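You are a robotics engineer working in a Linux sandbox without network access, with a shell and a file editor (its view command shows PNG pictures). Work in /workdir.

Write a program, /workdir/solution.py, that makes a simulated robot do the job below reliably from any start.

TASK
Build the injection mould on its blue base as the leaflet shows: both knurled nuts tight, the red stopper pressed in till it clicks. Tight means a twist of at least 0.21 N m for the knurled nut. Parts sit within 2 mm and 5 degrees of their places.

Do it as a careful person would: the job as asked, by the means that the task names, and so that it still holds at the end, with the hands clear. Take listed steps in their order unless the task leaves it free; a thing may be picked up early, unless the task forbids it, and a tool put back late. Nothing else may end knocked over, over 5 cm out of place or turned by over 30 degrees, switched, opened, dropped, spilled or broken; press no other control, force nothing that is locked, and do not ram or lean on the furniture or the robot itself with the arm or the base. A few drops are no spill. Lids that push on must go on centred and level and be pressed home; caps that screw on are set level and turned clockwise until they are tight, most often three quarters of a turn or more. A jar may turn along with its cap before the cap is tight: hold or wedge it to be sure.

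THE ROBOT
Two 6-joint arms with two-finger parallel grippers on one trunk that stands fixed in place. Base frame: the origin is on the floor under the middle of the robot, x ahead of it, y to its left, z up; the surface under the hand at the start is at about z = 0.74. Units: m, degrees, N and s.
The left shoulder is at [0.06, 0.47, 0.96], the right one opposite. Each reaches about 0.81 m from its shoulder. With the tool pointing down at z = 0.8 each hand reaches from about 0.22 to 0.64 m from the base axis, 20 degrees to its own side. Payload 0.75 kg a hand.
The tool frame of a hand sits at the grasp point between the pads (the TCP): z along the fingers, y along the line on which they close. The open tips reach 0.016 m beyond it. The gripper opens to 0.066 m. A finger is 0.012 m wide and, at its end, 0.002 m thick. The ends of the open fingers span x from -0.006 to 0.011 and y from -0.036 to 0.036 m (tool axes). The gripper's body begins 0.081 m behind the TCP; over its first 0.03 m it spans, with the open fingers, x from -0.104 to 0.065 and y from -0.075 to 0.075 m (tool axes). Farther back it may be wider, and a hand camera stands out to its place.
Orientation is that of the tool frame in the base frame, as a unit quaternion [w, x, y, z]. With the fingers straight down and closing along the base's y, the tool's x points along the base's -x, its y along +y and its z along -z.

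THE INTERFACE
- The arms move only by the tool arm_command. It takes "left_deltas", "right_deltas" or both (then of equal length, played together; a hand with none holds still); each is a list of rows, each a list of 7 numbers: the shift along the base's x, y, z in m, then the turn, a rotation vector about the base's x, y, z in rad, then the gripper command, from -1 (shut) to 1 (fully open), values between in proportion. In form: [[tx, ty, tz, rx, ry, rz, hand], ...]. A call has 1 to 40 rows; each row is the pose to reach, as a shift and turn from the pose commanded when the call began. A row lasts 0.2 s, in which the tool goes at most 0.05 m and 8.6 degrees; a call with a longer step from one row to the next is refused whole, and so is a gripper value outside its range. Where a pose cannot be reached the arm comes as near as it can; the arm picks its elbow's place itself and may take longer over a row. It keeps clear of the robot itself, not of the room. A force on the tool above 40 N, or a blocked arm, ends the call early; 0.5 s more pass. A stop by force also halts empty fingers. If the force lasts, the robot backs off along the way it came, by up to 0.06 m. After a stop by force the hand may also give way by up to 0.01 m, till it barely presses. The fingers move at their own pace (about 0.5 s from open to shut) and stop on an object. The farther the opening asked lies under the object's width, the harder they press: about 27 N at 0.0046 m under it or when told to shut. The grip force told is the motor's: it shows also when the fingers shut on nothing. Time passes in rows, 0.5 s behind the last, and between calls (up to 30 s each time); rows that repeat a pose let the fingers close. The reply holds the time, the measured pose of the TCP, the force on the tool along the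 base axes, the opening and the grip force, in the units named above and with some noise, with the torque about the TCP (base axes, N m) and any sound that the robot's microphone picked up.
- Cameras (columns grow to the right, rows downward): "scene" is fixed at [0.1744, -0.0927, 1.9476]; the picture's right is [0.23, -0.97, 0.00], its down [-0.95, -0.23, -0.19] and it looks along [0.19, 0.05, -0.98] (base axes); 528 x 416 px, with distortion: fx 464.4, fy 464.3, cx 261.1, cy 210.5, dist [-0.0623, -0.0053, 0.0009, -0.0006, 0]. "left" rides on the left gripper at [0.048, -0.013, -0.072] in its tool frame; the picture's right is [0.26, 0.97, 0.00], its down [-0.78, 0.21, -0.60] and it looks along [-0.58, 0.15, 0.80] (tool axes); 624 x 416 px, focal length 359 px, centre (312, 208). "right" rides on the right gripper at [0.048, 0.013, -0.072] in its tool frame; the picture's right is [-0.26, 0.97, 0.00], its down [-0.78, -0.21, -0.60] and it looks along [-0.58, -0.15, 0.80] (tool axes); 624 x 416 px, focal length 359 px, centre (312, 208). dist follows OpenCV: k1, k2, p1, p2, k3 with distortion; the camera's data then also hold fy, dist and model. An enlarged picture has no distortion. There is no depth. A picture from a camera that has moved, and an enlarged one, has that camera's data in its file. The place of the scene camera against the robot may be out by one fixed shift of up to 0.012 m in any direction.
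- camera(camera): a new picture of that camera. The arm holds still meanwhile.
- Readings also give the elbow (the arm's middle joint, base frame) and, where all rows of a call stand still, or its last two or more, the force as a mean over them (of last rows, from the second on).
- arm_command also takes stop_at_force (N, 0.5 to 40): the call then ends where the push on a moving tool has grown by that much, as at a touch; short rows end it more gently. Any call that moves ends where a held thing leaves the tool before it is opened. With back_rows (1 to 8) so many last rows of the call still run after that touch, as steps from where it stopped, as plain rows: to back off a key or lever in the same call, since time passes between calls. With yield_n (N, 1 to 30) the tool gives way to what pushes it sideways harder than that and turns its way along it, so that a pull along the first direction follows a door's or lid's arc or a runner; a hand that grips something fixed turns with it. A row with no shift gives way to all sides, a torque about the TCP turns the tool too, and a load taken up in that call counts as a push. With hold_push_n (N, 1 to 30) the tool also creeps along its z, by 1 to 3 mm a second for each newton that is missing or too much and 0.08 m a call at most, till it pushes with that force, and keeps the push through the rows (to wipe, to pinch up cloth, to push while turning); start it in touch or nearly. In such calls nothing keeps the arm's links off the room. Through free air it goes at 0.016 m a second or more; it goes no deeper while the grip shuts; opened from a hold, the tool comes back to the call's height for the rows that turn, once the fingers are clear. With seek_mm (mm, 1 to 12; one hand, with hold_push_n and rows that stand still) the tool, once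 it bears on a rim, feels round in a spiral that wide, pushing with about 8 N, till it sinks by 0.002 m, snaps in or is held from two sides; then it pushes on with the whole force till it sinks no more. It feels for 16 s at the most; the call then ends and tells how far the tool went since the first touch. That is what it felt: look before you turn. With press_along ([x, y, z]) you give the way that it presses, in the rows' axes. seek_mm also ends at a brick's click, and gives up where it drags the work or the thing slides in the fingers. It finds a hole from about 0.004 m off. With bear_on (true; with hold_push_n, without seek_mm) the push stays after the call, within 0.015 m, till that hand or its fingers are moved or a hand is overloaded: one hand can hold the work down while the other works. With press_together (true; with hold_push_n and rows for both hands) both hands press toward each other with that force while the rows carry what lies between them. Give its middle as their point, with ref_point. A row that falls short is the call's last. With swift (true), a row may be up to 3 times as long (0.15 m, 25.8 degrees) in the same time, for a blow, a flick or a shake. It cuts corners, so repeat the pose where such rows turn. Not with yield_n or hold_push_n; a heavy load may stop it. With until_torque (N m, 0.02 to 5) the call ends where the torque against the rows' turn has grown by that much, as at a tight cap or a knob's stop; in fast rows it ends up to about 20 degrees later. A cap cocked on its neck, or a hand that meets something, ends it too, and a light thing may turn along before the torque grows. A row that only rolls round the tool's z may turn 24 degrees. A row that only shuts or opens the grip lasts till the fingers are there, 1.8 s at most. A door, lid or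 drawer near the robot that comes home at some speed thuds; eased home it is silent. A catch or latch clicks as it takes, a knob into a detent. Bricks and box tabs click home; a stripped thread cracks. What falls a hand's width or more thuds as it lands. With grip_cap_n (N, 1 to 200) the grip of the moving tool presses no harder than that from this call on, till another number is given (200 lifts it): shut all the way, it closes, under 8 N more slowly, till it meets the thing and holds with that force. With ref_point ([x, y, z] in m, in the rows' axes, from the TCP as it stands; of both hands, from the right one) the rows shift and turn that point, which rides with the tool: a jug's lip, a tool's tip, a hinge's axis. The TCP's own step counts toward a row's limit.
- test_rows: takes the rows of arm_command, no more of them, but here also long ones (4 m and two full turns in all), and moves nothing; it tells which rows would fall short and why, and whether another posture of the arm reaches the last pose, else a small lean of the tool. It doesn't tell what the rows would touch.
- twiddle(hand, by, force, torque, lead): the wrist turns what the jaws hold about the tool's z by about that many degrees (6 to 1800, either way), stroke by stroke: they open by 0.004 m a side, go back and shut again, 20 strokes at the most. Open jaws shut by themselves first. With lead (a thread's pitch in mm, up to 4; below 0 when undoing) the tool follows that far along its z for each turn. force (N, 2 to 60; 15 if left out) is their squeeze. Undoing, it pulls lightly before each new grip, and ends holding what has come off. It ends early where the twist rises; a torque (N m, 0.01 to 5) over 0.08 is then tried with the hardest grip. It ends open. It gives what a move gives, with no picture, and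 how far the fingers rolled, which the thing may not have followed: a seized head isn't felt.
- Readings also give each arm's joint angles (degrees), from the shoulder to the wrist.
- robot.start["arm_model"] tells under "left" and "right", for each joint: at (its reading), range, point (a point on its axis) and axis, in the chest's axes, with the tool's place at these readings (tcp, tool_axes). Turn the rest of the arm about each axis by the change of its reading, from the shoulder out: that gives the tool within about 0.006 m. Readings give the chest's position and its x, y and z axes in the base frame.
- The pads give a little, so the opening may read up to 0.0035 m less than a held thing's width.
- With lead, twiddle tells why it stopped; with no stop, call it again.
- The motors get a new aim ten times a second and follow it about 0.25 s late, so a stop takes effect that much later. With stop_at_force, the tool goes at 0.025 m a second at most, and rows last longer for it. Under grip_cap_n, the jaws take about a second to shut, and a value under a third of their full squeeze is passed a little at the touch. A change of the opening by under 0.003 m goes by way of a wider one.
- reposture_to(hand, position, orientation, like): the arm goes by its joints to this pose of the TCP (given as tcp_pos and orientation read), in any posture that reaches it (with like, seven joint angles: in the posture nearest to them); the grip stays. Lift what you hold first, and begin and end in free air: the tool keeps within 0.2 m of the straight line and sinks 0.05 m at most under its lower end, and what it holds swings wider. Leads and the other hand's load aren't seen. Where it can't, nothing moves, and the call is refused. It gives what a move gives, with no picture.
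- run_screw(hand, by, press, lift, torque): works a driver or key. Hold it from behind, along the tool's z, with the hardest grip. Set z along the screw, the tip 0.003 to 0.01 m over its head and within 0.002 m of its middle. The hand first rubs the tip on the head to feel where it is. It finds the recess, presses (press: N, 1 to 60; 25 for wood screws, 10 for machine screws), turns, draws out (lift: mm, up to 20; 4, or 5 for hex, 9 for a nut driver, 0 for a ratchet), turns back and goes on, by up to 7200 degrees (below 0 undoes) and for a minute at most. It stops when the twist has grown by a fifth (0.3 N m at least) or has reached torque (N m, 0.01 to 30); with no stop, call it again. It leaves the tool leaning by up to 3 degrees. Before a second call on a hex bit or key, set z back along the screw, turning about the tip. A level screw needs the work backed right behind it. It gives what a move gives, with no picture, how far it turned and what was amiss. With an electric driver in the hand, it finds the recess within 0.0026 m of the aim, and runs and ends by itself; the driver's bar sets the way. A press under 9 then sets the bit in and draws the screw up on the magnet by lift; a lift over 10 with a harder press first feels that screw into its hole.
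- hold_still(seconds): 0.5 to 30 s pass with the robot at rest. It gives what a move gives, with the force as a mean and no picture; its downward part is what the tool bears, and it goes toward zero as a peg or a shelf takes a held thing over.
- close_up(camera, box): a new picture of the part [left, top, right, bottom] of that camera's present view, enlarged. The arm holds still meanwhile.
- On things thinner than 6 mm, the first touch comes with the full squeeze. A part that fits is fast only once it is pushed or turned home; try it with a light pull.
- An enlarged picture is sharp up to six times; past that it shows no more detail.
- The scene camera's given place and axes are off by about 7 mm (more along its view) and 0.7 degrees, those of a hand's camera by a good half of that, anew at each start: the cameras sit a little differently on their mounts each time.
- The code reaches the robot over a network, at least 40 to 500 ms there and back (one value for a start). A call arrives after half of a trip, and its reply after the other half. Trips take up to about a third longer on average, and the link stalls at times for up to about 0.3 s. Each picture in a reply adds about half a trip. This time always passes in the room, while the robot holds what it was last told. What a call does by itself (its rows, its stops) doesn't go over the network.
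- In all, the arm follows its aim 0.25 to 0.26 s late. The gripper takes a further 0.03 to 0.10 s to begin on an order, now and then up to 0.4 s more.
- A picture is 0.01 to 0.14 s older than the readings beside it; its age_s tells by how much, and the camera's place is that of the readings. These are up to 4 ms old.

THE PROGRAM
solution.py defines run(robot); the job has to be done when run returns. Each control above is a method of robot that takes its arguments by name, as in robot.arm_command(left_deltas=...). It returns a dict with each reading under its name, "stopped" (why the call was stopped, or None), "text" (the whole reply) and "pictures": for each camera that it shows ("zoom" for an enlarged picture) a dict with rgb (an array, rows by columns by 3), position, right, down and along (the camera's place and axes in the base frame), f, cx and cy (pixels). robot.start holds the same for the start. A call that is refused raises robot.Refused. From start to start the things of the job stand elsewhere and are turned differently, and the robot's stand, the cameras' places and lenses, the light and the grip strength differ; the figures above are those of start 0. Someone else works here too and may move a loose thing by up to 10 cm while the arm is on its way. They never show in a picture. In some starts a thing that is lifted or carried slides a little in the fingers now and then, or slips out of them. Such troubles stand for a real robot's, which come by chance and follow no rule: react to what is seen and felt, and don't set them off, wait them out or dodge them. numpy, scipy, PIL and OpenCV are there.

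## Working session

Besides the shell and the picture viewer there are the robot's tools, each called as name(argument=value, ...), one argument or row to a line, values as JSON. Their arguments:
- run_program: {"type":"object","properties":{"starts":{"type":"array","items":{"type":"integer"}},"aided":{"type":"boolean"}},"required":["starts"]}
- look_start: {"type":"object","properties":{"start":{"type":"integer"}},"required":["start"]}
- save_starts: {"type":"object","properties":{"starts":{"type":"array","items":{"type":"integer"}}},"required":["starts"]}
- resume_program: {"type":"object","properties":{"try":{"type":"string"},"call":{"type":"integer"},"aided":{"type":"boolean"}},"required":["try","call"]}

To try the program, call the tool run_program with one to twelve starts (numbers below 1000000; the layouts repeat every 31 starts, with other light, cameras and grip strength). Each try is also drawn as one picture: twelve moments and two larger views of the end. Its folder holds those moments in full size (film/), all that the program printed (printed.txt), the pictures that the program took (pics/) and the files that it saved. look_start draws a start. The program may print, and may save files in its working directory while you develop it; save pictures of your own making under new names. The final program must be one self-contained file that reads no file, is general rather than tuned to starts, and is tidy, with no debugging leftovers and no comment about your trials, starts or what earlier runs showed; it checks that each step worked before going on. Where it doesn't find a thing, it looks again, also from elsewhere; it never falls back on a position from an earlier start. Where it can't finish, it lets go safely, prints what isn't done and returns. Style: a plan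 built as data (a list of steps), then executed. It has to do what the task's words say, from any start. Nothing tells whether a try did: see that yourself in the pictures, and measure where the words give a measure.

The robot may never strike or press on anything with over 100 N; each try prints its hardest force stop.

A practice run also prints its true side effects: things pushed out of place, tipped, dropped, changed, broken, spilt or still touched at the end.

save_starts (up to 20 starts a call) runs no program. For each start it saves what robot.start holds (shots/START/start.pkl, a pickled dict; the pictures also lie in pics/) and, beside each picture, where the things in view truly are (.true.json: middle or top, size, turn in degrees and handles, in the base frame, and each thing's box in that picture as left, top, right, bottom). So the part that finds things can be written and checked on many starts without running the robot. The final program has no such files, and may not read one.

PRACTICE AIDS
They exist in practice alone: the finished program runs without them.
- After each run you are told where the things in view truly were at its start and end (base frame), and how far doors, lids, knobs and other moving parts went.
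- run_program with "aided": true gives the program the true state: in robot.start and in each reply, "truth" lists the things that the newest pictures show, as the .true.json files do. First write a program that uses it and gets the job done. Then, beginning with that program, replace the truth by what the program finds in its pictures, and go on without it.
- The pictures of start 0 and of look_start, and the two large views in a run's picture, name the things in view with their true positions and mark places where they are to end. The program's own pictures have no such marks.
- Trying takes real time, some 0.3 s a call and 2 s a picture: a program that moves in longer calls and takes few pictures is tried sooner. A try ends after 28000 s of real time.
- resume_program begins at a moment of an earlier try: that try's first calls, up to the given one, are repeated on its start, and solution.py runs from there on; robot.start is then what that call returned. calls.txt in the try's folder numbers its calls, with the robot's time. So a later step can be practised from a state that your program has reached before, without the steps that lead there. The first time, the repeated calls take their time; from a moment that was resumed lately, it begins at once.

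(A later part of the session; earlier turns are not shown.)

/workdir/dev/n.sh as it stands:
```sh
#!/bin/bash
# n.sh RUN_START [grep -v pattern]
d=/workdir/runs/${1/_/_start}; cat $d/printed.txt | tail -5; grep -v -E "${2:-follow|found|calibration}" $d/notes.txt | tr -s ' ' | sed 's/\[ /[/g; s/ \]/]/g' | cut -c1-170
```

run_program(
  starts=[1000,1001,1002,1003,1004,1005,1006,1007,1008,1009,1010,998],
  aided=false,
)

```text
start 1000: the program ran to its end; ended at 1234 s after 595 calls; force stops 0; side effects: none; picture: runs/033_start1000/film.png
truly, at the start (base frame, m): mould base middle [0.511, -0.036, 0.803], turned -92.0 degrees; ejector plate middle [0.385, 0.185, 0.753], turned -90.0 degrees; retainer plate middle [0.385, 0.32, 0.752], turned -90.0 degrees; core plate middle [0.555, 0.177, 0.756], turned -83.0 degrees; cavity plate middle [0.39, -0.25, 0.758], turned -90.0 degrees; top plate middle [0.595, -0.25, 0.754], turned -90.0 degrees; spacer block middle [0.39, 0.465, 0.761], turned 34.0 degrees; ejector pin middle [0.46, 0.345, 0.779], turned -90.0 degrees; return spring middle [0.74, 0.327, 0.751], turned -100.0 degrees; core insert middle [0.49, 0.109, 0.757], turned 152.0 degrees; guide bush middle [0.445, -0.328, 0.763], turned 134.0 degrees; spacer block middle [0.334, -0.061, 0.761], turned 141.0 degrees; ejector pin middle [0.46, 0.285, 0.779], turned -90.0 degrees; return spring middle [0.636, 0.308, 0.759], turned 150.0 degrees; core insert middle [0.381, 0.416, 0.75], turned -4.0 degrees; guide bush middle [0.575, -0.433, 0.763], turned -10.0 degrees
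truly, at the end (base frame, m): mould base middle [0.339, 0.004, 0.803], turned -89.0 degrees; retainer plate middle [0.339, 0.004, 0.772], turned -88.0 degrees; core plate middle [0.338, 0.004, 0.809], turned -89.0 degrees; cavity plate middle [0.338, 0.005, 0.827], turned -89.0 degrees; top plate middle [0.339, 0.004, 0.843], turned -89.0 degrees; spacer block middle [0.337, 0.063, 0.779], turned -89.0 degrees; spacer block middle [0.34, -0.053, 0.779], turned 91.0 degrees; sprue bush middle [0.339, 0.005, 0.848], turned -145.0 degrees; locating ring middle [0.339, 0.004, 0.854], turned 97.0 degrees; knurled nut middle [0.34, -0.054, 0.856], turned 169.0 degrees; knurled nut middle [0.337, 0.062, 0.856], turned 144.0 degrees; dust stopper middle [0.339, 0.005, 0.867], turned -96.0 degrees; cavity parts board middle [0.485, -0.3, 0.75], turned -90.0 degrees; ejector parts board middle [0.485, 0.25, 0.75], turned -90.0 degrees
Trouble: the knurled nut has turned in the fingers
The mould is built.

start 1001: the program ran to its end; ended at 1578 s after 666 calls; force stops 0; side effects: none; picture: runs/033_start1001/film.png
truly, at the start (base frame, m): mould base middle [0.547, -0.04, 0.803], turned -86.0 degrees; ejector plate middle [0.435, 0.185, 0.753], turned -90.0 degrees; retainer plate middle [0.435, 0.32, 0.752], turned -90.0 degrees; core plate middle [0.645, 0.2, 0.756], turned -90.0 degrees; cavity plate middle [0.44, -0.25, 0.758], turned -90.0 degrees; top plate middle [0.437, -0.478, 0.746], turned -177.0 degrees; spacer block middle [0.443, 0.048, 0.761], turned 129.0 degrees; ejector pin middle [0.51, 0.345, 0.779], turned -90.0 degrees; return spring middle [0.741, 0.371, 0.751], turned 109.0 degrees; core insert middle [0.445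, 0.424, 0.749], turned -79.0 degrees; guide bush middle [0.371, -0.045, 0.755], turned -39.0 degrees; spacer block middle [0.575, 0.073, 0.762], turned -84.0 degrees; ejector pin middle [0.51, 0.285, 0.779], turned -90.0 degrees; return spring middle [0.584, 0.275, 0.759], turned 158.0 degrees; core insert middle [0.531, 0.406, 0.749], turned -163.0 degrees; guide bush middle [0.34, -0.332, 0.749], turned -88.0 degrees
truly, at the end (base frame, m): mould base middle [0.389, 0.003, 0.803], turned -89.0 degrees; ejector plate middle [0.389, 0.003, 0.763], turned -89.0 degrees; retainer plate middle [0.389, 0.003, 0.772], turned 92.0 degrees; core plate middle [0.389, 0.004, 0.809], turned -88.0 degrees; cavity plate middle [0.388, 0.003, 0.827], turned -88.0 degrees; top plate middle [0.389, 0.003, 0.843], turned 92.0 degrees; spacer block middle [0.387, 0.061, 0.779], turned -89.0 degrees; sprue bush middle [0.389, 0.004, 0.847], turned -159.0 degrees; locating ring middle [0.389, 0.004, 0.854], turned -135.0 degrees; knurled nut middle [0.39, -0.055, 0.856], turned -32.0 degrees; knurled nut middle [0.387, 0.061, 0.856], turned -76.0 degrees; dust stopper middle [0.389, 0.004, 0.866], turned 20.0 degrees; cavity parts board middle [0.535, -0.3, 0.75], turned -90.0 degrees
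Trouble: the guide bush is not where it was
The mould is built.

start 1002: the program ran to its end; ended at 1560 s after 696 calls; force stops 0; side effects: none; picture: runs/033_start1002/film.png
truly, at the start (base frame, m): mould base middle [0.561, 0.035, 0.803], turned -94.0 degrees; ejector plate middle [0.435, 0.235, 0.753], turned -90.0 degrees; retainer plate middle [0.44, 0.475, 0.749], turned -153.0 degrees; core plate middle [0.645, 0.25, 0.756], turned -90.0 degrees; cavity plate middle [0.44, -0.2, 0.758], turned -90.0 degrees; top plate middle [0.687, -0.26, 0.754], turned 85.0 degrees; spacer block middle [0.736, 0.373, 0.761], turned 169.0 degrees; ejector pin middle [0.51, 0.395, 0.779], turned -90.0 degrees; return spring middle [0.518, 0.465, 0.751], turned 92.0 degrees; core insert middle [0.477, 0.159, 0.757], turned 108.0 degrees; guide bush middle [0.484, -0.431, 0.755], turned -142.0 degrees; spacer block middle [0.396, 0.065, 0.761], turned 81.0 degrees; ejector pin middle [0.51, 0.335, 0.779], turned -90.0 degrees; return spring middle [0.582, 0.259, 0.759], turned -51.0 degrees; core insert middle [0.637, 0.352, 0.757], turned -166.0 degrees; guide bush middle [0.346, -0.335, 0.749], turned 87.0 degrees
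truly, at the end (base frame, m): mould base middle [0.392, 0.044, 0.803], turned -88.0 degrees; retainer plate middle [0.393, 0.044, 0.772], turned -88.0 degrees; core plate middle [0.393, 0.043, 0.809], turned -88.0 degrees; cavity plate middle [0.392, 0.044, 0.827], turned -88.0 degrees; top plate middle [0.392, 0.044, 0.843], turned -88.0 degrees; spacer block middle [0.391, 0.101, 0.779], turned 92.0 degrees; spacer block middle [0.394, -0.014, 0.779], turned -88.0 degrees; sprue bush middle [0.392, 0.044, 0.847], turned 69.0 degrees; locating ring middle [0.393, 0.044, 0.854], turned 172.0 degrees; knurled nut middle [0.394, -0.014, 0.856], turned 67.0 degrees; knurled nut middle [0.391, 0.101, 0.856], turned 8.0 degrees; dust stopper middle [0.392, 0.044, 0.866], turned -54.0 degrees; ejector parts board middle [0.535, 0.3, 0.75], turned -90.0 degrees; cavity parts board middle [0.535, -0.25, 0.75], turned -90.0 degrees
Trouble: the cavity plate does not sit right
Trouble: the cavity plate does not sit right
Trouble: the arm was stopped: stopped in row 15 (right hand): the held thing left the tool; the commanded pose is now the measured one
Trouble: the arm was stopped: stopped in row 16 (right hand): the held thing left the tool; the commanded pose is now the measured one
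Trouble: the sprue bush is not where it was
The mould is built.

start 1003: the program ran to its end; ended at 1188 s after 607 calls; force stops 0; side effects: none; picture: runs/033_start1003/film.png
truly, at the start (base frame, m): mould base middle [0.521, -0.013, 0.803], turned -87.0 degrees; ejector plate middle [0.337, 0.108, 0.753], turned 178.0 degrees; retainer plate middle [0.385, 0.32, 0.752], turned -90.0 degrees; core plate middle [0.595, 0.2, 0.756], turned -90.0 degrees; cavity plate middle [0.512, -0.474, 0.754], turned 173.0 degrees; top plate middle [0.653, -0.286, 0.754], turned 171.0 degrees; spacer block middle [0.366, 0.444, 0.761], turned 98.0 degrees; ejector pin middle [0.46, 0.345, 0.779], turned -90.0 degrees; return spring middle [0.432, 0.06, 0.751], turned -135.0 degrees; core insert middle [0.555, 0.316, 0.757], turned 42.0 degrees; spacer block middle [0.457, 0.131, 0.769], turned 176.0 degrees; ejector pin middle [0.46, 0.285, 0.779], turned -90.0 degrees; return spring middle [0.428, 0.394, 0.759], turned -21.0 degrees; core insert middle [0.687, 0.337, 0.749], turned -33.0 degrees; guide bush middle [0.678, -0.396, 0.749], turned 93.0 degrees; sprue bush middle [0.643, -0.177, 0.764], turned 162.0 degrees
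truly, at the end (base frame, m): mould base middle [0.342, -0.005, 0.803], turned -92.0 degrees; ejector plate middle [0.342, -0.005, 0.763], turned 88.0 degrees; retainer plate middle [0.342, -0.004, 0.772], turned 88.0 degrees; core plate middle [0.342, -0.005, 0.809], turned -92.0 degrees; cavity plate middle [0.342, -0.005, 0.827], turned -92.0 degrees; top plate middle [0.343, -0.005, 0.843], turned -92.0 degrees; spacer block middle [0.344, 0.054, 0.779], turned 88.0 degrees; spacer block middle [0.34, -0.062, 0.779], turned 88.0 degrees; sprue bush middle [0.342, -0.005, 0.847], turned -165.0 degrees; locating ring middle [0.342, -0.006, 0.854], turned 167.0 degrees; knurled nut middle [0.344, 0.053, 0.856], turned -156.0 degrees; knurled nut middle [0.34, -0.062, 0.856], turned 126.0 degrees; dust stopper middle [0.342, -0.005, 0.866], turned -149.0 degrees; cavity parts board middle [0.485, -0.3, 0.75], turned -90.0 degrees; ejector parts board middle [0.485, 0.25, 0.75], turned -90.0 degrees
Trouble: the knurled nut has moved
The mould is built.

start 1004: the program ran to its end; ended at 1196 s after 636 calls; force stops 0; side effects: none; picture: runs/033_start1004/film.png
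truly, at the start (base frame, m): mould base middle [0.5, -0.007, 0.803], turned -93.0 degrees; ejector plate middle [0.315, 0.112, 0.752], turned 111.0 degrees; retainer plate middle [0.385, 0.32, 0.752], turned -90.0 degrees; core plate middle [0.595, 0.2, 0.756], turned -90.0 degrees; cavity plate middle [0.369, -0.281, 0.758], turned 0.0 degrees; top plate middle [0.595, -0.25, 0.754], turned -90.0 degrees; spacer block middle [0.361, 0.009, 0.761], turned 123.0 degrees; ejector pin middle [0.46, 0.345, 0.779], turned -90.0 degrees; return spring middle [0.43, 0.112, 0.759], turned 74.0 degrees; core insert middle [0.375, 0.405, 0.753], turned -81.0 degrees; guide bush middle [0.346, -0.348, 0.763], turned -22.0 degrees; spacer block middle [0.488, 0.145, 0.769], turned -90.0 degrees; ejector pin middle [0.46, 0.285, 0.779], turned -90.0 degrees; return spring middle [0.506, 0.433, 0.751], turned -32.0 degrees; core insert middle [0.459, 0.467, 0.749], turned 170.0 degrees; guide bush middle [0.479, -0.476, 0.755], turned 24.0 degrees
truly, at the end (base frame, m): mould base middle [0.353, 0.003, 0.803], turned -94.0 degrees; ejector plate middle [0.354, 0.003, 0.763], turned 86.0 degrees; retainer plate middle [0.353, 0.003, 0.772], turned -94.0 degrees; core plate middle [0.353, 0.003, 0.809], turned -94.0 degrees; cavity plate middle [0.354, 0.003, 0.827], turned 86.0 degrees; top plate middle [0.354, 0.003, 0.843], turned -94.0 degrees; spacer block middle [0.349, -0.054, 0.779], turned 86.0 degrees; spacer block middle [0.358, 0.061, 0.779], turned -94.0 degrees; sprue bush middle [0.353, 0.003, 0.847], turned 116.0 degrees; locating ring middle [0.352, 0.003, 0.854], turned 118.0 degrees; knurled nut middle [0.349, -0.054, 0.856], turned 125.0 degrees;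 knurled nut middle [0.358, 0.061, 0.856], turned 161.0 degrees; dust stopper middle [0.353, 0.003, 0.866], turned 19.0 degrees; cavity parts board middle [0.485, -0.3, 0.75], turned -90.0 degrees; ejector parts board middle [0.485, 0.25, 0.75], turned -90.0 degrees
The mould is built.

start 1005: the program ran to its end; ended at 2233 s after 1260 calls; force stops 0; side effects: none; picture: runs/033_start1005/film.png
truly, at the start (base frame, m): mould base middle [0.519, -0.031, 0.803], turned -86.0 degrees; ejector plate middle [0.385, 0.185, 0.753], turned -90.0 degrees; retainer plate middle [0.385, 0.32, 0.752], turned -90.0 degrees; core plate middle [0.595, 0.2, 0.756], turned -90.0 degrees; cavity plate middle [0.39, -0.25, 0.758], turned -90.0 degrees; top plate middle [0.684, -0.315, 0.752], turned 151.0 degrees; spacer block middle [0.311, 0.044, 0.761], turned 89.0 degrees; ejector pin middle [0.46, 0.345, 0.779], turned -90.0 degrees; return spring middle [0.347, 0.389, 0.759], turned 77.0 degrees; core insert middle [0.641, 0.317, 0.757], turned -71.0 degrees; spacer block middle [0.488, 0.145, 0.769], turned -90.0 degrees; ejector pin middle [0.46, 0.285, 0.779], turned -90.0 degrees; return spring middle [0.343, 0.09, 0.746], turned -180.0 degrees; core insert middle [0.497, 0.085, 0.75], turned 177.0 degrees; guide bush middle [0.422, 0.031, 0.755], turned -52.0 degrees; sprue bush middle [0.52, -0.355, 0.764], turned -72.0 degrees
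truly, at the end (base frame, m): mould base middle [0.343, 0.004, 0.803], turned -89.0 degrees; core plate middle [0.342, 0.004, 0.809], turned -89.0 degrees; cavity plate middle [0.343, 0.004, 0.827], turned -89.0 degrees; top plate middle [0.344, 0.004, 0.843], turned -89.0 degrees; spacer block middle [0.342, 0.062, 0.779], turned 91.0 degrees; sprue bush middle [0.343, 0.004, 0.847], turned -26.0 degrees; locating ring middle [0.684, -0.439, 0.745], turned 39.0 degrees; knurled nut middle [0.343, -0.054, 0.856], turned -115.0 degrees; dust stopper middle [0.325, -0.319, 0.757], turned 91.0 degrees; cavity parts board middle [0.485, -0.3, 0.75], turned -90.0 degrees; ejector parts board middle [0.485, 0.25, 0.75], turned -90.0 degrees
Trouble: the locating ring cannot be grasped where it lies
Trouble: the locating ring cannot be grasped where it lies
Trouble: the locating ring cannot be grasped where it lies
Trouble: the locating ring cannot be grasped where it lies
Trouble: the locating ring was not found
Trouble: the locating ring was not found
Trouble: the locating ring was not found
Trouble: the locating ring was not found
Trouble: the locating ring was not found
Trouble: the locating ring was not found
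Trouble: the locating ring was not found
Trouble: the locating ring was not found
Trouble: the locating ring was not found
Trouble: the locating ring was not found
Trouble: the locating ring was not found
Trouble: the locating ring was not found
Trouble: the locating ring was not found
Trouble: the locating ring was not found
Trouble: the locating ring was not found
Trouble: the locating ring was not found
Not done: put the locating ring round the sprue bush
Not done: press the stopper in till it clicks

start 1006: the program ran to its end; ended at 1084 s after 568 calls; force stops 0; side effects: none; picture: runs/033_start1006/film.png
truly, at the start (base frame, m): mould base middle [0.507, 0.059, 0.803], turned -93.0 degrees; ejector plate middle [0.393, 0.21, 0.753], turned 160.0 degrees; retainer plate middle [0.419, 0.534, 0.749], turned 68.0 degrees; core plate middle [0.595, 0.3, 0.756], turned -90.0 degrees; cavity plate middle [0.39, -0.15, 0.758], turned -90.0 degrees; top plate middle [0.554, -0.243, 0.754], turned 93.0 degrees; spacer block middle [0.51, 0.21, 0.769], turned 27.0 degrees; ejector pin middle [0.46, 0.445, 0.779], turned -90.0 degrees; return spring middle [0.542, 0.31, 0.759], turned 34.0 degrees; core insert middle [0.677, 0.416, 0.749], turned -38.0 degrees; guide bush middle [0.444, -0.322, 0.763], turned -41.0 degrees; spacer block middle [0.405, 0.133, 0.761], turned -70.0 degrees; ejector pin middle [0.46, 0.385, 0.779], turned -90.0 degrees; return spring middle [0.464, 0.254, 0.759], turned -154.0 degrees; core insert middle [0.674, 0.531, 0.749], turned -55.0 degrees; guide bush middle [0.666, -0.155, 0.755], turned -110.0 degrees
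truly, at the end (base frame, m): mould base middle [0.342, 0.046, 0.803], turned -88.0 degrees; ejector plate middle [0.342, 0.046, 0.763], turned 92.0 degrees; retainer plate middle [0.342, 0.046, 0.772], turned -89.0 degrees; core plate middle [0.342, 0.046, 0.809], turned -88.0 degrees; cavity plate middle [0.342, 0.045, 0.827], turned -89.0 degrees; top plate middle [0.342, 0.045, 0.843], turned 92.0 degrees; spacer block middle [0.344, -0.012, 0.779], turned -88.0 degrees; spacer block middle [0.34, 0.104, 0.779], turned 92.0 degrees; sprue bush middle [0.343, 0.046, 0.847], turned 118.0 degrees; locating ring middle [0.343, 0.046, 0.854], turned 37.0 degrees; knurled nut middle [0.344, -0.012, 0.856], turned -98.0 degrees; knurled nut middle [0.34, 0.104, 0.856], turned -131.0 degrees; dust stopper middle [0.343, 0.046, 0.866], turned 95.0 degrees; ejector parts board middle [0.485, 0.35, 0.75], turned -90.0 degrees
The mould is built.

start 1007: the program ran to its end; ended at 1242 s after 676 calls; force stops 0; side effects: none; picture: runs/033_start1007/film.png
truly, at the start (base frame, m): mould base middle [0.435, 0.015, 0.803], turned -101.0 degrees; ejector plate middle [0.302, 0.153, 0.753], turned -100.0 degrees; retainer plate middle [0.42, 0.503, 0.744], turned 9.0 degrees; core plate middle [0.545, 0.25, 0.756], turned -90.0 degrees; cavity plate middle [0.622, -0.272, 0.755], turned -92.0 degrees; top plate middle [0.545, -0.2, 0.754], turned -90.0 degrees; spacer block middle [0.438, 0.26, 0.769], turned -90.0 degrees; ejector pin middle [0.41, 0.395, 0.779], turned -90.0 degrees; return spring middle [0.678, 0.357, 0.751], turned 72.0 degrees; core insert middle [0.279, 0.474, 0.749], turned -175.0 degrees; guide bush middle [0.474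, -0.267, 0.763], turned 117.0 degrees; spacer block middle [0.294, 0.033, 0.761], turned -88.0 degrees; ejector pin middle [0.41, 0.335, 0.779], turned -90.0 degrees; return spring middle [0.381, 0.136, 0.746], turned -180.0 degrees; core insert middle [0.625, 0.416, 0.749], turned -11.0 degrees; guide bush middle [0.445, -0.337, 0.763], turned 163.0 degrees
truly, at the end (base frame, m): mould base middle [0.299, 0.054, 0.803], turned -92.0 degrees; ejector plate middle [0.299, 0.055, 0.763], turned -92.0 degrees; retainer plate middle [0.299, 0.055, 0.772], turned -92.0 degrees; core plate middle [0.299, 0.055, 0.809], turned -92.0 degrees; cavity plate middle [0.299, 0.054, 0.827], turned -92.0 degrees; top plate middle [0.299, 0.055, 0.843], turned -92.0 degrees; spacer block middle [0.297, -0.003, 0.779], turned -92.0 degrees; spacer block middle [0.301, 0.113, 0.779], turned -92.0 degrees; sprue bush middle [0.299, 0.055, 0.847], turned 123.0 degrees; locating ring middle [0.3, 0.055, 0.854], turned -22.0 degrees; knurled nut middle [0.302, 0.112, 0.856], turned 52.0 degrees; knurled nut middle [0.297, -0.004, 0.856], turned 94.0 degrees; dust stopper middle [0.299, 0.055, 0.866], turned -162.0 degrees; ejector parts board middle [0.438, 0.299, 0.75], turned -90.0 degrees; cavity parts board middle [0.435, -0.25, 0.75], turned -90.0 degrees
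Trouble: the cavity plate does not sit right
The mould is built.

start 1008: the program ran to its end; ended at 1202 s after 625 calls; force stops 0; side effects: none; picture: runs/033_start1008/film.png
truly, at the start (base frame, m): mould base middle [0.551, 0.035, 0.803], turned -89.0 degrees; ejector plate middle [0.435, 0.235, 0.753], turned -90.0 degrees; retainer plate middle [0.435, 0.37, 0.752], turned -90.0 degrees; core plate middle [0.618, 0.297, 0.756], turned 80.0 degrees; cavity plate middle [0.44, -0.2, 0.758], turned -90.0 degrees; top plate middle [0.725, -0.279, 0.752], turned 118.0 degrees; spacer block middle [0.368, 0.014, 0.761], turned -154.0 degrees; ejector pin middle [0.51, 0.395, 0.779], turned -90.0 degrees; return spring middle [0.736, 0.348, 0.751], turned 164.0 degrees; core insert middle [0.753, 0.476, 0.749], turned 22.0 degrees; guide bush middle [0.387, -0.39, 0.763], turned 128.0 degrees; spacer block middle [0.438, 0.111, 0.753], turned 68.0 degrees; ejector pin middle [0.51, 0.335, 0.779], turned -90.0 degrees; return spring middle [0.412, 0.463, 0.751], turned 158.0 degrees; core insert middle [0.755, 0.414, 0.749], turned -20.0 degrees; guide bush middle [0.709, -0.134, 0.755], turned 21.0 degrees
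truly, at the end (base frame, m): mould base middle [0.387, 0.043, 0.803], turned -88.0 degrees; core plate middle [0.387, 0.044, 0.809], turned 92.0 degrees; cavity plate middle [0.388, 0.044, 0.827], turned -87.0 degrees; top plate middle [0.388, 0.044, 0.843], turned -88.0 degrees; spacer block middle [0.385, 0.101, 0.779], turned -88.0 degrees; sprue bush middle [0.388, 0.044, 0.847], turned -148.0 degrees; locating ring middle [0.388, 0.044, 0.854], turned 153.0 degrees; knurled nut middle [0.39, -0.015, 0.856], turned 107.0 degrees; knurled nut middle [0.385, 0.101, 0.856], turned 58.0 degrees; dust stopper middle [0.388, 0.044, 0.866], turned 172.0 degrees; ejector parts board middle [0.535, 0.3, 0.75], turned -90.0 degrees
The mould is built.

start 1009: the program ran to its end; ended at 2389 s after 1076 calls; force stops 0; side effects: none; picture: runs/033_start1009/film.png
truly, at the start (base frame, m): mould base middle [0.438, -0.136, 0.803], turned -90.0 degrees; ejector plate middle [0.335, 0.085, 0.753], turned -90.0 degrees; retainer plate middle [0.335, 0.22, 0.752], turned -90.0 degrees; core plate middle [0.545, 0.1, 0.756], turned -90.0 degrees; cavity plate middle [0.335, -0.415, 0.758], turned -4.0 degrees; top plate middle [0.545, -0.35, 0.754], turned -90.0 degrees; spacer block middle [0.301, -0.088, 0.761], turned 65.0 degrees; ejector pin middle [0.41, 0.245, 0.779], turned -90.0 degrees; return spring middle [0.314, 0.313, 0.751], turned 84.0 degrees; core insert middle [0.49, 0.068, 0.757], turned 4.0 degrees; guide bush middle [0.461, -0.484, 0.763], turned -114.0 degrees; spacer block middle [0.439, 0.016, 0.769], turned 117.0 degrees; ejector pin middle [0.41, 0.185, 0.779], turned -90.0 degrees; return spring middle [0.63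, 0.234, 0.751], turned 147.0 degrees; core insert middle [0.381, 0.322, 0.749], turned 129.0 degrees; guide bush middle [0.346, -0.554, 0.755], turned 125.0 degrees
truly, at the end (base frame, m): mould base middle [0.438, -0.136, 0.803], turned -90.0 degrees; retainer plate middle [0.438, -0.136, 0.772], turned -90.0 degrees; core plate middle [0.438, -0.136, 0.809], turned -90.0 degrees; cavity plate middle [0.438, -0.137, 0.827], turned 90.0 degrees; top plate middle [0.439, -0.137, 0.843], turned -90.0 degrees; spacer block middle [0.438, -0.194, 0.779], turned 92.0 degrees; ejector pin middle [0.438, -0.153, 0.795], turned 158.0 degrees; core insert middle [0.438, -0.153, 0.818], turned 50.0 degrees; spacer block middle [0.438, -0.078, 0.779], turned 90.0 degrees; ejector pin middle [0.438, -0.119, 0.795], turned 42.0 degrees; core insert middle [0.438, -0.119, 0.818], turned -6.0 degrees; guide bush middle [0.438, -0.079, 0.832], turned -169.0 degrees; sprue bush middle [0.438, -0.137, 0.847], turned 106.0 degrees; locating ring middle [0.438, -0.136, 0.854], turned -13.0 degrees; knurled nut middle [0.438, -0.078, 0.856], turned 73.0 degrees; knurled nut middle [0.439, -0.194, 0.856], turned 127.0 degrees
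Trouble: the ejector pin has moved
Trouble: the ejector pin does not sit right
Trouble: the pin does not go into its recess
Trouble: the ejector pin has turned in the fingers
Trouble: the ejector pin cannot be grasped where it lies
Trouble: the ejector pin has moved
Trouble: the ejector pin has turned in the fingers
Trouble: the ejector pin has moved
Trouble: the return spring has moved
Trouble: the core plate is not where it was
Trouble: the core insert has moved
Trouble: the cavity plate does not sit right
The mould is built.

start 1010: the program ran to its end; ended at 1309 s after 644 calls; force stops 0; side effects: none; picture: runs/033_start1010/film.png
truly, at the start (base frame, m): mould base middle [0.552, 0.025, 0.803], turned -94.0 degrees; ejector plate middle [0.435, 0.235, 0.753], turned -90.0 degrees; retainer plate middle [0.435, 0.37, 0.752], turned -90.0 degrees; core plate middle [0.645, 0.25, 0.756], turned -90.0 degrees; cavity plate middle [0.44, -0.2, 0.758], turned -90.0 degrees; top plate middle [0.723, -0.27, 0.752], turned -16.0 degrees; spacer block middle [0.557, 0.173, 0.769], turned -179.0 degrees; ejector pin middle [0.51, 0.395, 0.779], turned -90.0 degrees; return spring middle [0.456, 0.107, 0.751], turned 120.0 degrees; core insert middle [0.443, 0.136, 0.75], turned 3.0 degrees; guide bush middle [0.414, -0.014, 0.755], turned 143.0 degrees; spacer block middle [0.498, 0.156, 0.769], turned 106.0 degrees; ejector pin middle [0.51, 0.335, 0.779], turned -90.0 degrees; return spring middle [0.464, 0.464, 0.751], turned -151.0 degrees; core insert middle [0.666, 0.353, 0.757], turned -178.0 degrees; guide bush middle [0.414, -0.417, 0.755], turned 73.0 degrees
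truly, at the end (base frame, m): mould base middle [0.39, 0.022, 0.803], turned -88.0 degrees; retainer plate middle [0.39, 0.023, 0.772], turned -88.0 degrees; core plate middle [0.39, 0.023, 0.809], turned -88.0 degrees; cavity plate middle [0.389, 0.023, 0.827], turned -88.0 degrees; top plate middle [0.39, 0.023, 0.843], turned 93.0 degrees; spacer block middle [0.387, 0.081, 0.779], turned 92.0 degrees; spacer block middle [0.392, -0.036, 0.779], turned 92.0 degrees; sprue bush middle [0.39, 0.023, 0.847], turned 161.0 degrees; locating ring middle [0.39, 0.024, 0.854], turned 147.0 degrees; knurled nut middle [0.388, 0.08, 0.856], turned -174.0 degrees; knurled nut middle [0.391, -0.035, 0.856], turned 14.0 degrees; dust stopper middle [0.39, 0.023, 0.866], turned 143.0 degrees; ejector parts board middle [0.535, 0.3, 0.75], turned -90.0 degrees
Trouble: the knurled nut has moved
The mould is built.

start 998: the program ran to its end; ended at 1206 s after 574 calls; force stops 0; side effects: none; picture: runs/033_start998/film.png
truly, at the start (base frame, m): mould base middle [0.501, -0.068, 0.803], turned -76.0 degrees; ejector plate middle [0.325, 0.017, 0.749], turned 54.0 degrees; retainer plate middle [0.486, 0.416, 0.744], turned -18.0 degrees; core plate middle [0.595, 0.15, 0.756], turned -90.0 degrees; cavity plate middle [0.39, -0.3, 0.758], turned -90.0 degrees; top plate middle [0.595, -0.3, 0.754], turned -90.0 degrees; spacer block middle [0.488, 0.16, 0.769], turned -90.0 degrees; ejector pin middle [0.46, 0.295, 0.779], turned -90.0 degrees; return spring middle [0.518, 0.095, 0.759], turned 128.0 degrees; core insert middle [0.684, 0.253, 0.749], turned 154.0 degrees; guide bush middle [0.305, -0.289, 0.755], turned -55.0 degrees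; spacer block middle [0.416, 0.071, 0.769], turned -67.0 degrees; ejector pin middle [0.46, 0.235, 0.779], turned -90.0 degrees; return spring middle [0.686, 0.371, 0.751], turned -54.0 degrees; core insert middle [0.606, 0.265, 0.757], turned 99.0 degrees; guide bush middle [0.343, -0.533, 0.755], turned -102.0 degrees
truly, at the end (base frame, m): mould base middle [0.349, -0.103, 0.803], turned -86.0 degrees; core plate middle [0.349, -0.103, 0.809], turned -86.0 degrees; cavity plate middle [0.349, -0.103, 0.827], turned 94.0 degrees; top plate middle [0.349, -0.103, 0.843], turned -86.0 degrees; spacer block middle [0.345, -0.045, 0.779], turned -87.0 degrees; ejector pin middle [0.348, -0.086, 0.795], turned -146.0 degrees; core insert middle [0.348, -0.087, 0.818], turned 83.0 degrees; ejector pin middle [0.35, -0.12, 0.795], turned -162.0 degrees; core insert middle [0.35, -0.12, 0.818], turned 52.0 degrees; guide bush middle [0.345, -0.045, 0.832], turned -41.0 degrees; sprue bush middle [0.349, -0.104, 0.847], turned 28.0 degrees; locating ring middle [0.35, -0.103, 0.854], turned 118.0 degrees; knurled nut middle [0.353, -0.161, 0.856], turned 121.0 degrees; knurled nut middle [0.345, -0.045, 0.856], turned -156.0 degrees; dust stopper middle [0.349, -0.104, 0.866], turned 63.0 degrees; cavity parts board middle [0.485, -0.35, 0.75], turned -90.0 degrees
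Trouble: the cavity plate does not sit right
Trouble: the cavity plate does not sit right
The mould is built.
```

```bash
cd /workdir; dev/n.sh 033_1005 "follow|settled|roll " | grep -n -i -E "ring|drag" | grep -v -i spring | head -40; echo; dev/n.sh 033_1009 "follow|settled|roll |calibration" | grep -E "site|STEP|TROUBLE|lags|route" | head -60 | cut -c1-150
```

```text
1:Trouble: the locating ring was not found
2:Trouble: the locating ring was not found
3:Trouble: the locating ring was not found
4:Not done: put the locating ring round the sprue bush
16: 64.8 c40 p18 found locating ring [680.06 -443.13 744.55] tilt 0 0.70
300:1163.0 c619 p123 STEP put the locating ring round the sprue bush 1
301:1163.0 c619 p123 drag 0 1000.00
302:1163.0 c619 p123 TROUBLE Trouble('the locating ring cannot be grasped where it lies')
303:1171.6 c623 p125 found locating ring [679.03 -443.11 745.03] tilt 0 0.75
304:1171.6 c623 p125 STEP put the locating ring round the sprue bush 2
305:1171.6 c623 p125 drag 0 1000.00
306:1171.6 c623 p125 TROUBLE Trouble('the locating ring cannot be grasped where it lies')
307:1184.0 c629 p128 found locating ring [802. -239.28 762.01] tilt 90 0.51
308:1187.8 c631 p129 confirm locating ring 0.14 [2.24 0.02 0.14 0.29 0. 7.16]
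309:1187.8 c631 p129 found locating ring [679.27 -442.83 744.62] tilt 0 0.44
310:1190.9 c633 p130 confirm locating ring 0.67 [0.68 -0.34 -1.26 -0.1 0.05 0.19]
311:1190.9 c633 p130 STEP put the locating ring round the sprue bush 3
312:1190.9 c633 p130 drag 0 1000.00
313:1190.9 c633 p130 TROUBLE Trouble('the locating ring cannot be grasped where it lies')
314:1202.5 c639 p133 found locating ring [679.33 -442.74 744.47] tilt 0 0.26
315:1205.7 c641 p134 confirm locating ring 0.68 [0.42 -0.37 -1.22 -0.14 0.06 0.07]
316:1205.7 c641 p134 STEP put the locating ring round the sprue bush 4
317:1205.7 c641 p134 drag 0 1000.00
318:1205.7 c641 p134 TROUBLE Trouble('the locating ring cannot be grasped where it lies')
319:1217.2 c647 p137 STEP put the locating ring round the sprue bush 5
320:1282.0 c686 p155 TROUBLE Trouble('the locating ring was not found')
321:1282.0 c686 p155 STEP put the locating ring round the sprue bush 6
322:1346.6 c724 p173 TROUBLE Trouble('the locating ring was not found')
323:1346.6 c724 p173 STEP put the locating ring round the sprue bush 7
324:1408.0 c762 p191 found locating ring [352.98 100.1 757.24] tilt 90 0.22
325:1414.7 c764 p192 confirm locating ring 0.10 [8.39 -9.18 0.42 -4.54 -0.06 4.47]
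326:1414.7 c764 p192 TROUBLE Trouble('the locating ring was not found')
327:1417.8 c765 p192 STEP put the locating ring round the sprue bush 8
328:1485.2 c804 p210 TROUBLE Trouble('the locating ring was not found')
329:1485.2 c804 p210 STEP put the locating ring round the sprue bush 9
330:1547.5 c842 p228 TROUBLE Trouble('the locating ring was not found')
331:1547.5 c842 p228 STEP put the locating ring round the sprue bush 10
332:1608.4 c880 p246 TROUBLE Trouble('the locating ring was not found')
333:1608.4 c880 p246 STEP put the locating ring round the sprue bush 11
334:1672.9 c918 p264 TROUBLE Trouble('the locating ring was not found')

 0.0 c0 p0 STEP find the trays and the parts 1
 82.1 c40 p18 STEP draw the base within easy reach 1
 82.1 c40 p18 site None from [443.54 -137.32 804.13]
 82.1 c40 p18 STEP put the first spacer block on its pillar 1
 145.3 c60 p22 STEP put the second spacer block on its pillar 1
 195.0 c81 p26 STEP put the ejector plate on the guide pins 1
 249.3 c101 p31 STEP stand the first ejector pin on its head 1
 261.9 c104 p32 TROUBLE Trouble('the ejector pin has moved')
 261.9 c104 p32 STEP stand the first ejector pin on its head 2
 372.2 c161 p41 TROUBLE Trouble('the ejector pin does not sit right')
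 427.9 c173 p46 STEP stand the first ejector pin on its head 3
 866.7 c402 p57 TROUBLE Trouble('the pin does not go into its recess')
 883.5 c410 p59 STEP stand the first ejector pin on its head 4
1025.5 c475 p65 TROUBLE Trouble('the ejector pin has turned in the fingers')
1043.0 c483 p67 STEP stand the first ejector pin on its head 5
1085.7 c501 p71 STEP stand the second ejector pin on its head 1
1085.7 c501 p71 TROUBLE Trouble('the ejector pin cannot be grasped where it lies')
1107.6 c508 p74 STEP stand the second ejector pin on its head 2
1125.1 c511 p75 TROUBLE Trouble('the ejector pin has moved')
1133.7 c514 p76 STEP stand the second ejector pin on its head 3
1174.6 c529 p79 STEP stand the second ejector pin on its head 4
1231.6 c555 p83 TROUBLE Trouble('the ejector pin has turned in the fingers')
1257.0 c565 p86 STEP stand the second ejector pin on its head 5
1265.9 c568 p87 TROUBLE Trouble('the ejector pin has moved')
1272.1 c570 p88 STEP stand the second ejector pin on its head 6
1310.4 c584 p91 STEP stand the second ejector pin on its head 7
1359.8 c607 p95 STEP put the retainer plate over the pins 1
1395.2 c621 p98 STEP put the retainer plate over the pins 2
1452.0 c645 p104 STEP put the first return spring on its guide pin 1
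1490.0 c660 p107 STEP put the first return spring on its guide pin 2
1531.5 c676 p111 STEP put the second return spring on its guide pin 1
1543.1 c679 p112 TROUBLE Trouble('the return spring has moved')
1543.1 c679 p112 STEP put the second return spring on its guide pin 2
1582.6 c696 p116 STEP put the core plate on the pillars 1
1589.9 c699 p117 TROUBLE Trouble('the core plate is not where it was')
1599.0 c703 p119 STEP put the core plate on the pillars 2
1655.2 c728 p125 STEP put the first core insert into its pocket 1
1697.6 c745 p129 STEP put the second core insert into its pocket 1
1709.7 c748 p130 TROUBLE Trouble('the core insert has moved')
1709.7 c748 p130 STEP put the second core insert into its pocket 2
1747.1 c764 p134 STEP lay the cavity plate on the core plate 1
1818.1 c800 p140 TROUBLE Trouble('the cavity plate does not sit right')
1818.1 c800 p140 STEP lay the cavity plate on the core plate 2
1860.8 c829 p146 STEP put the first guide bush on its pillar 1
1901.0 c847 p150 STEP put the second guide bush on its pillar 1
1942.6 c865 p154 STEP put the top plate on the bushes 1
1982.5 c883 p158 STEP screw the first knurled nut tight 1
2131.4 c954 p162 STEP screw the second knurled nut tight 1
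2281.2 c1027 p166 STEP put the sprue bush into the top plate 1
2314.9 c1043 p170 STEP put the locating ring round the sprue bush 1
2348.4 c1058 p174 STEP press the stopper in till it clicks 1
```

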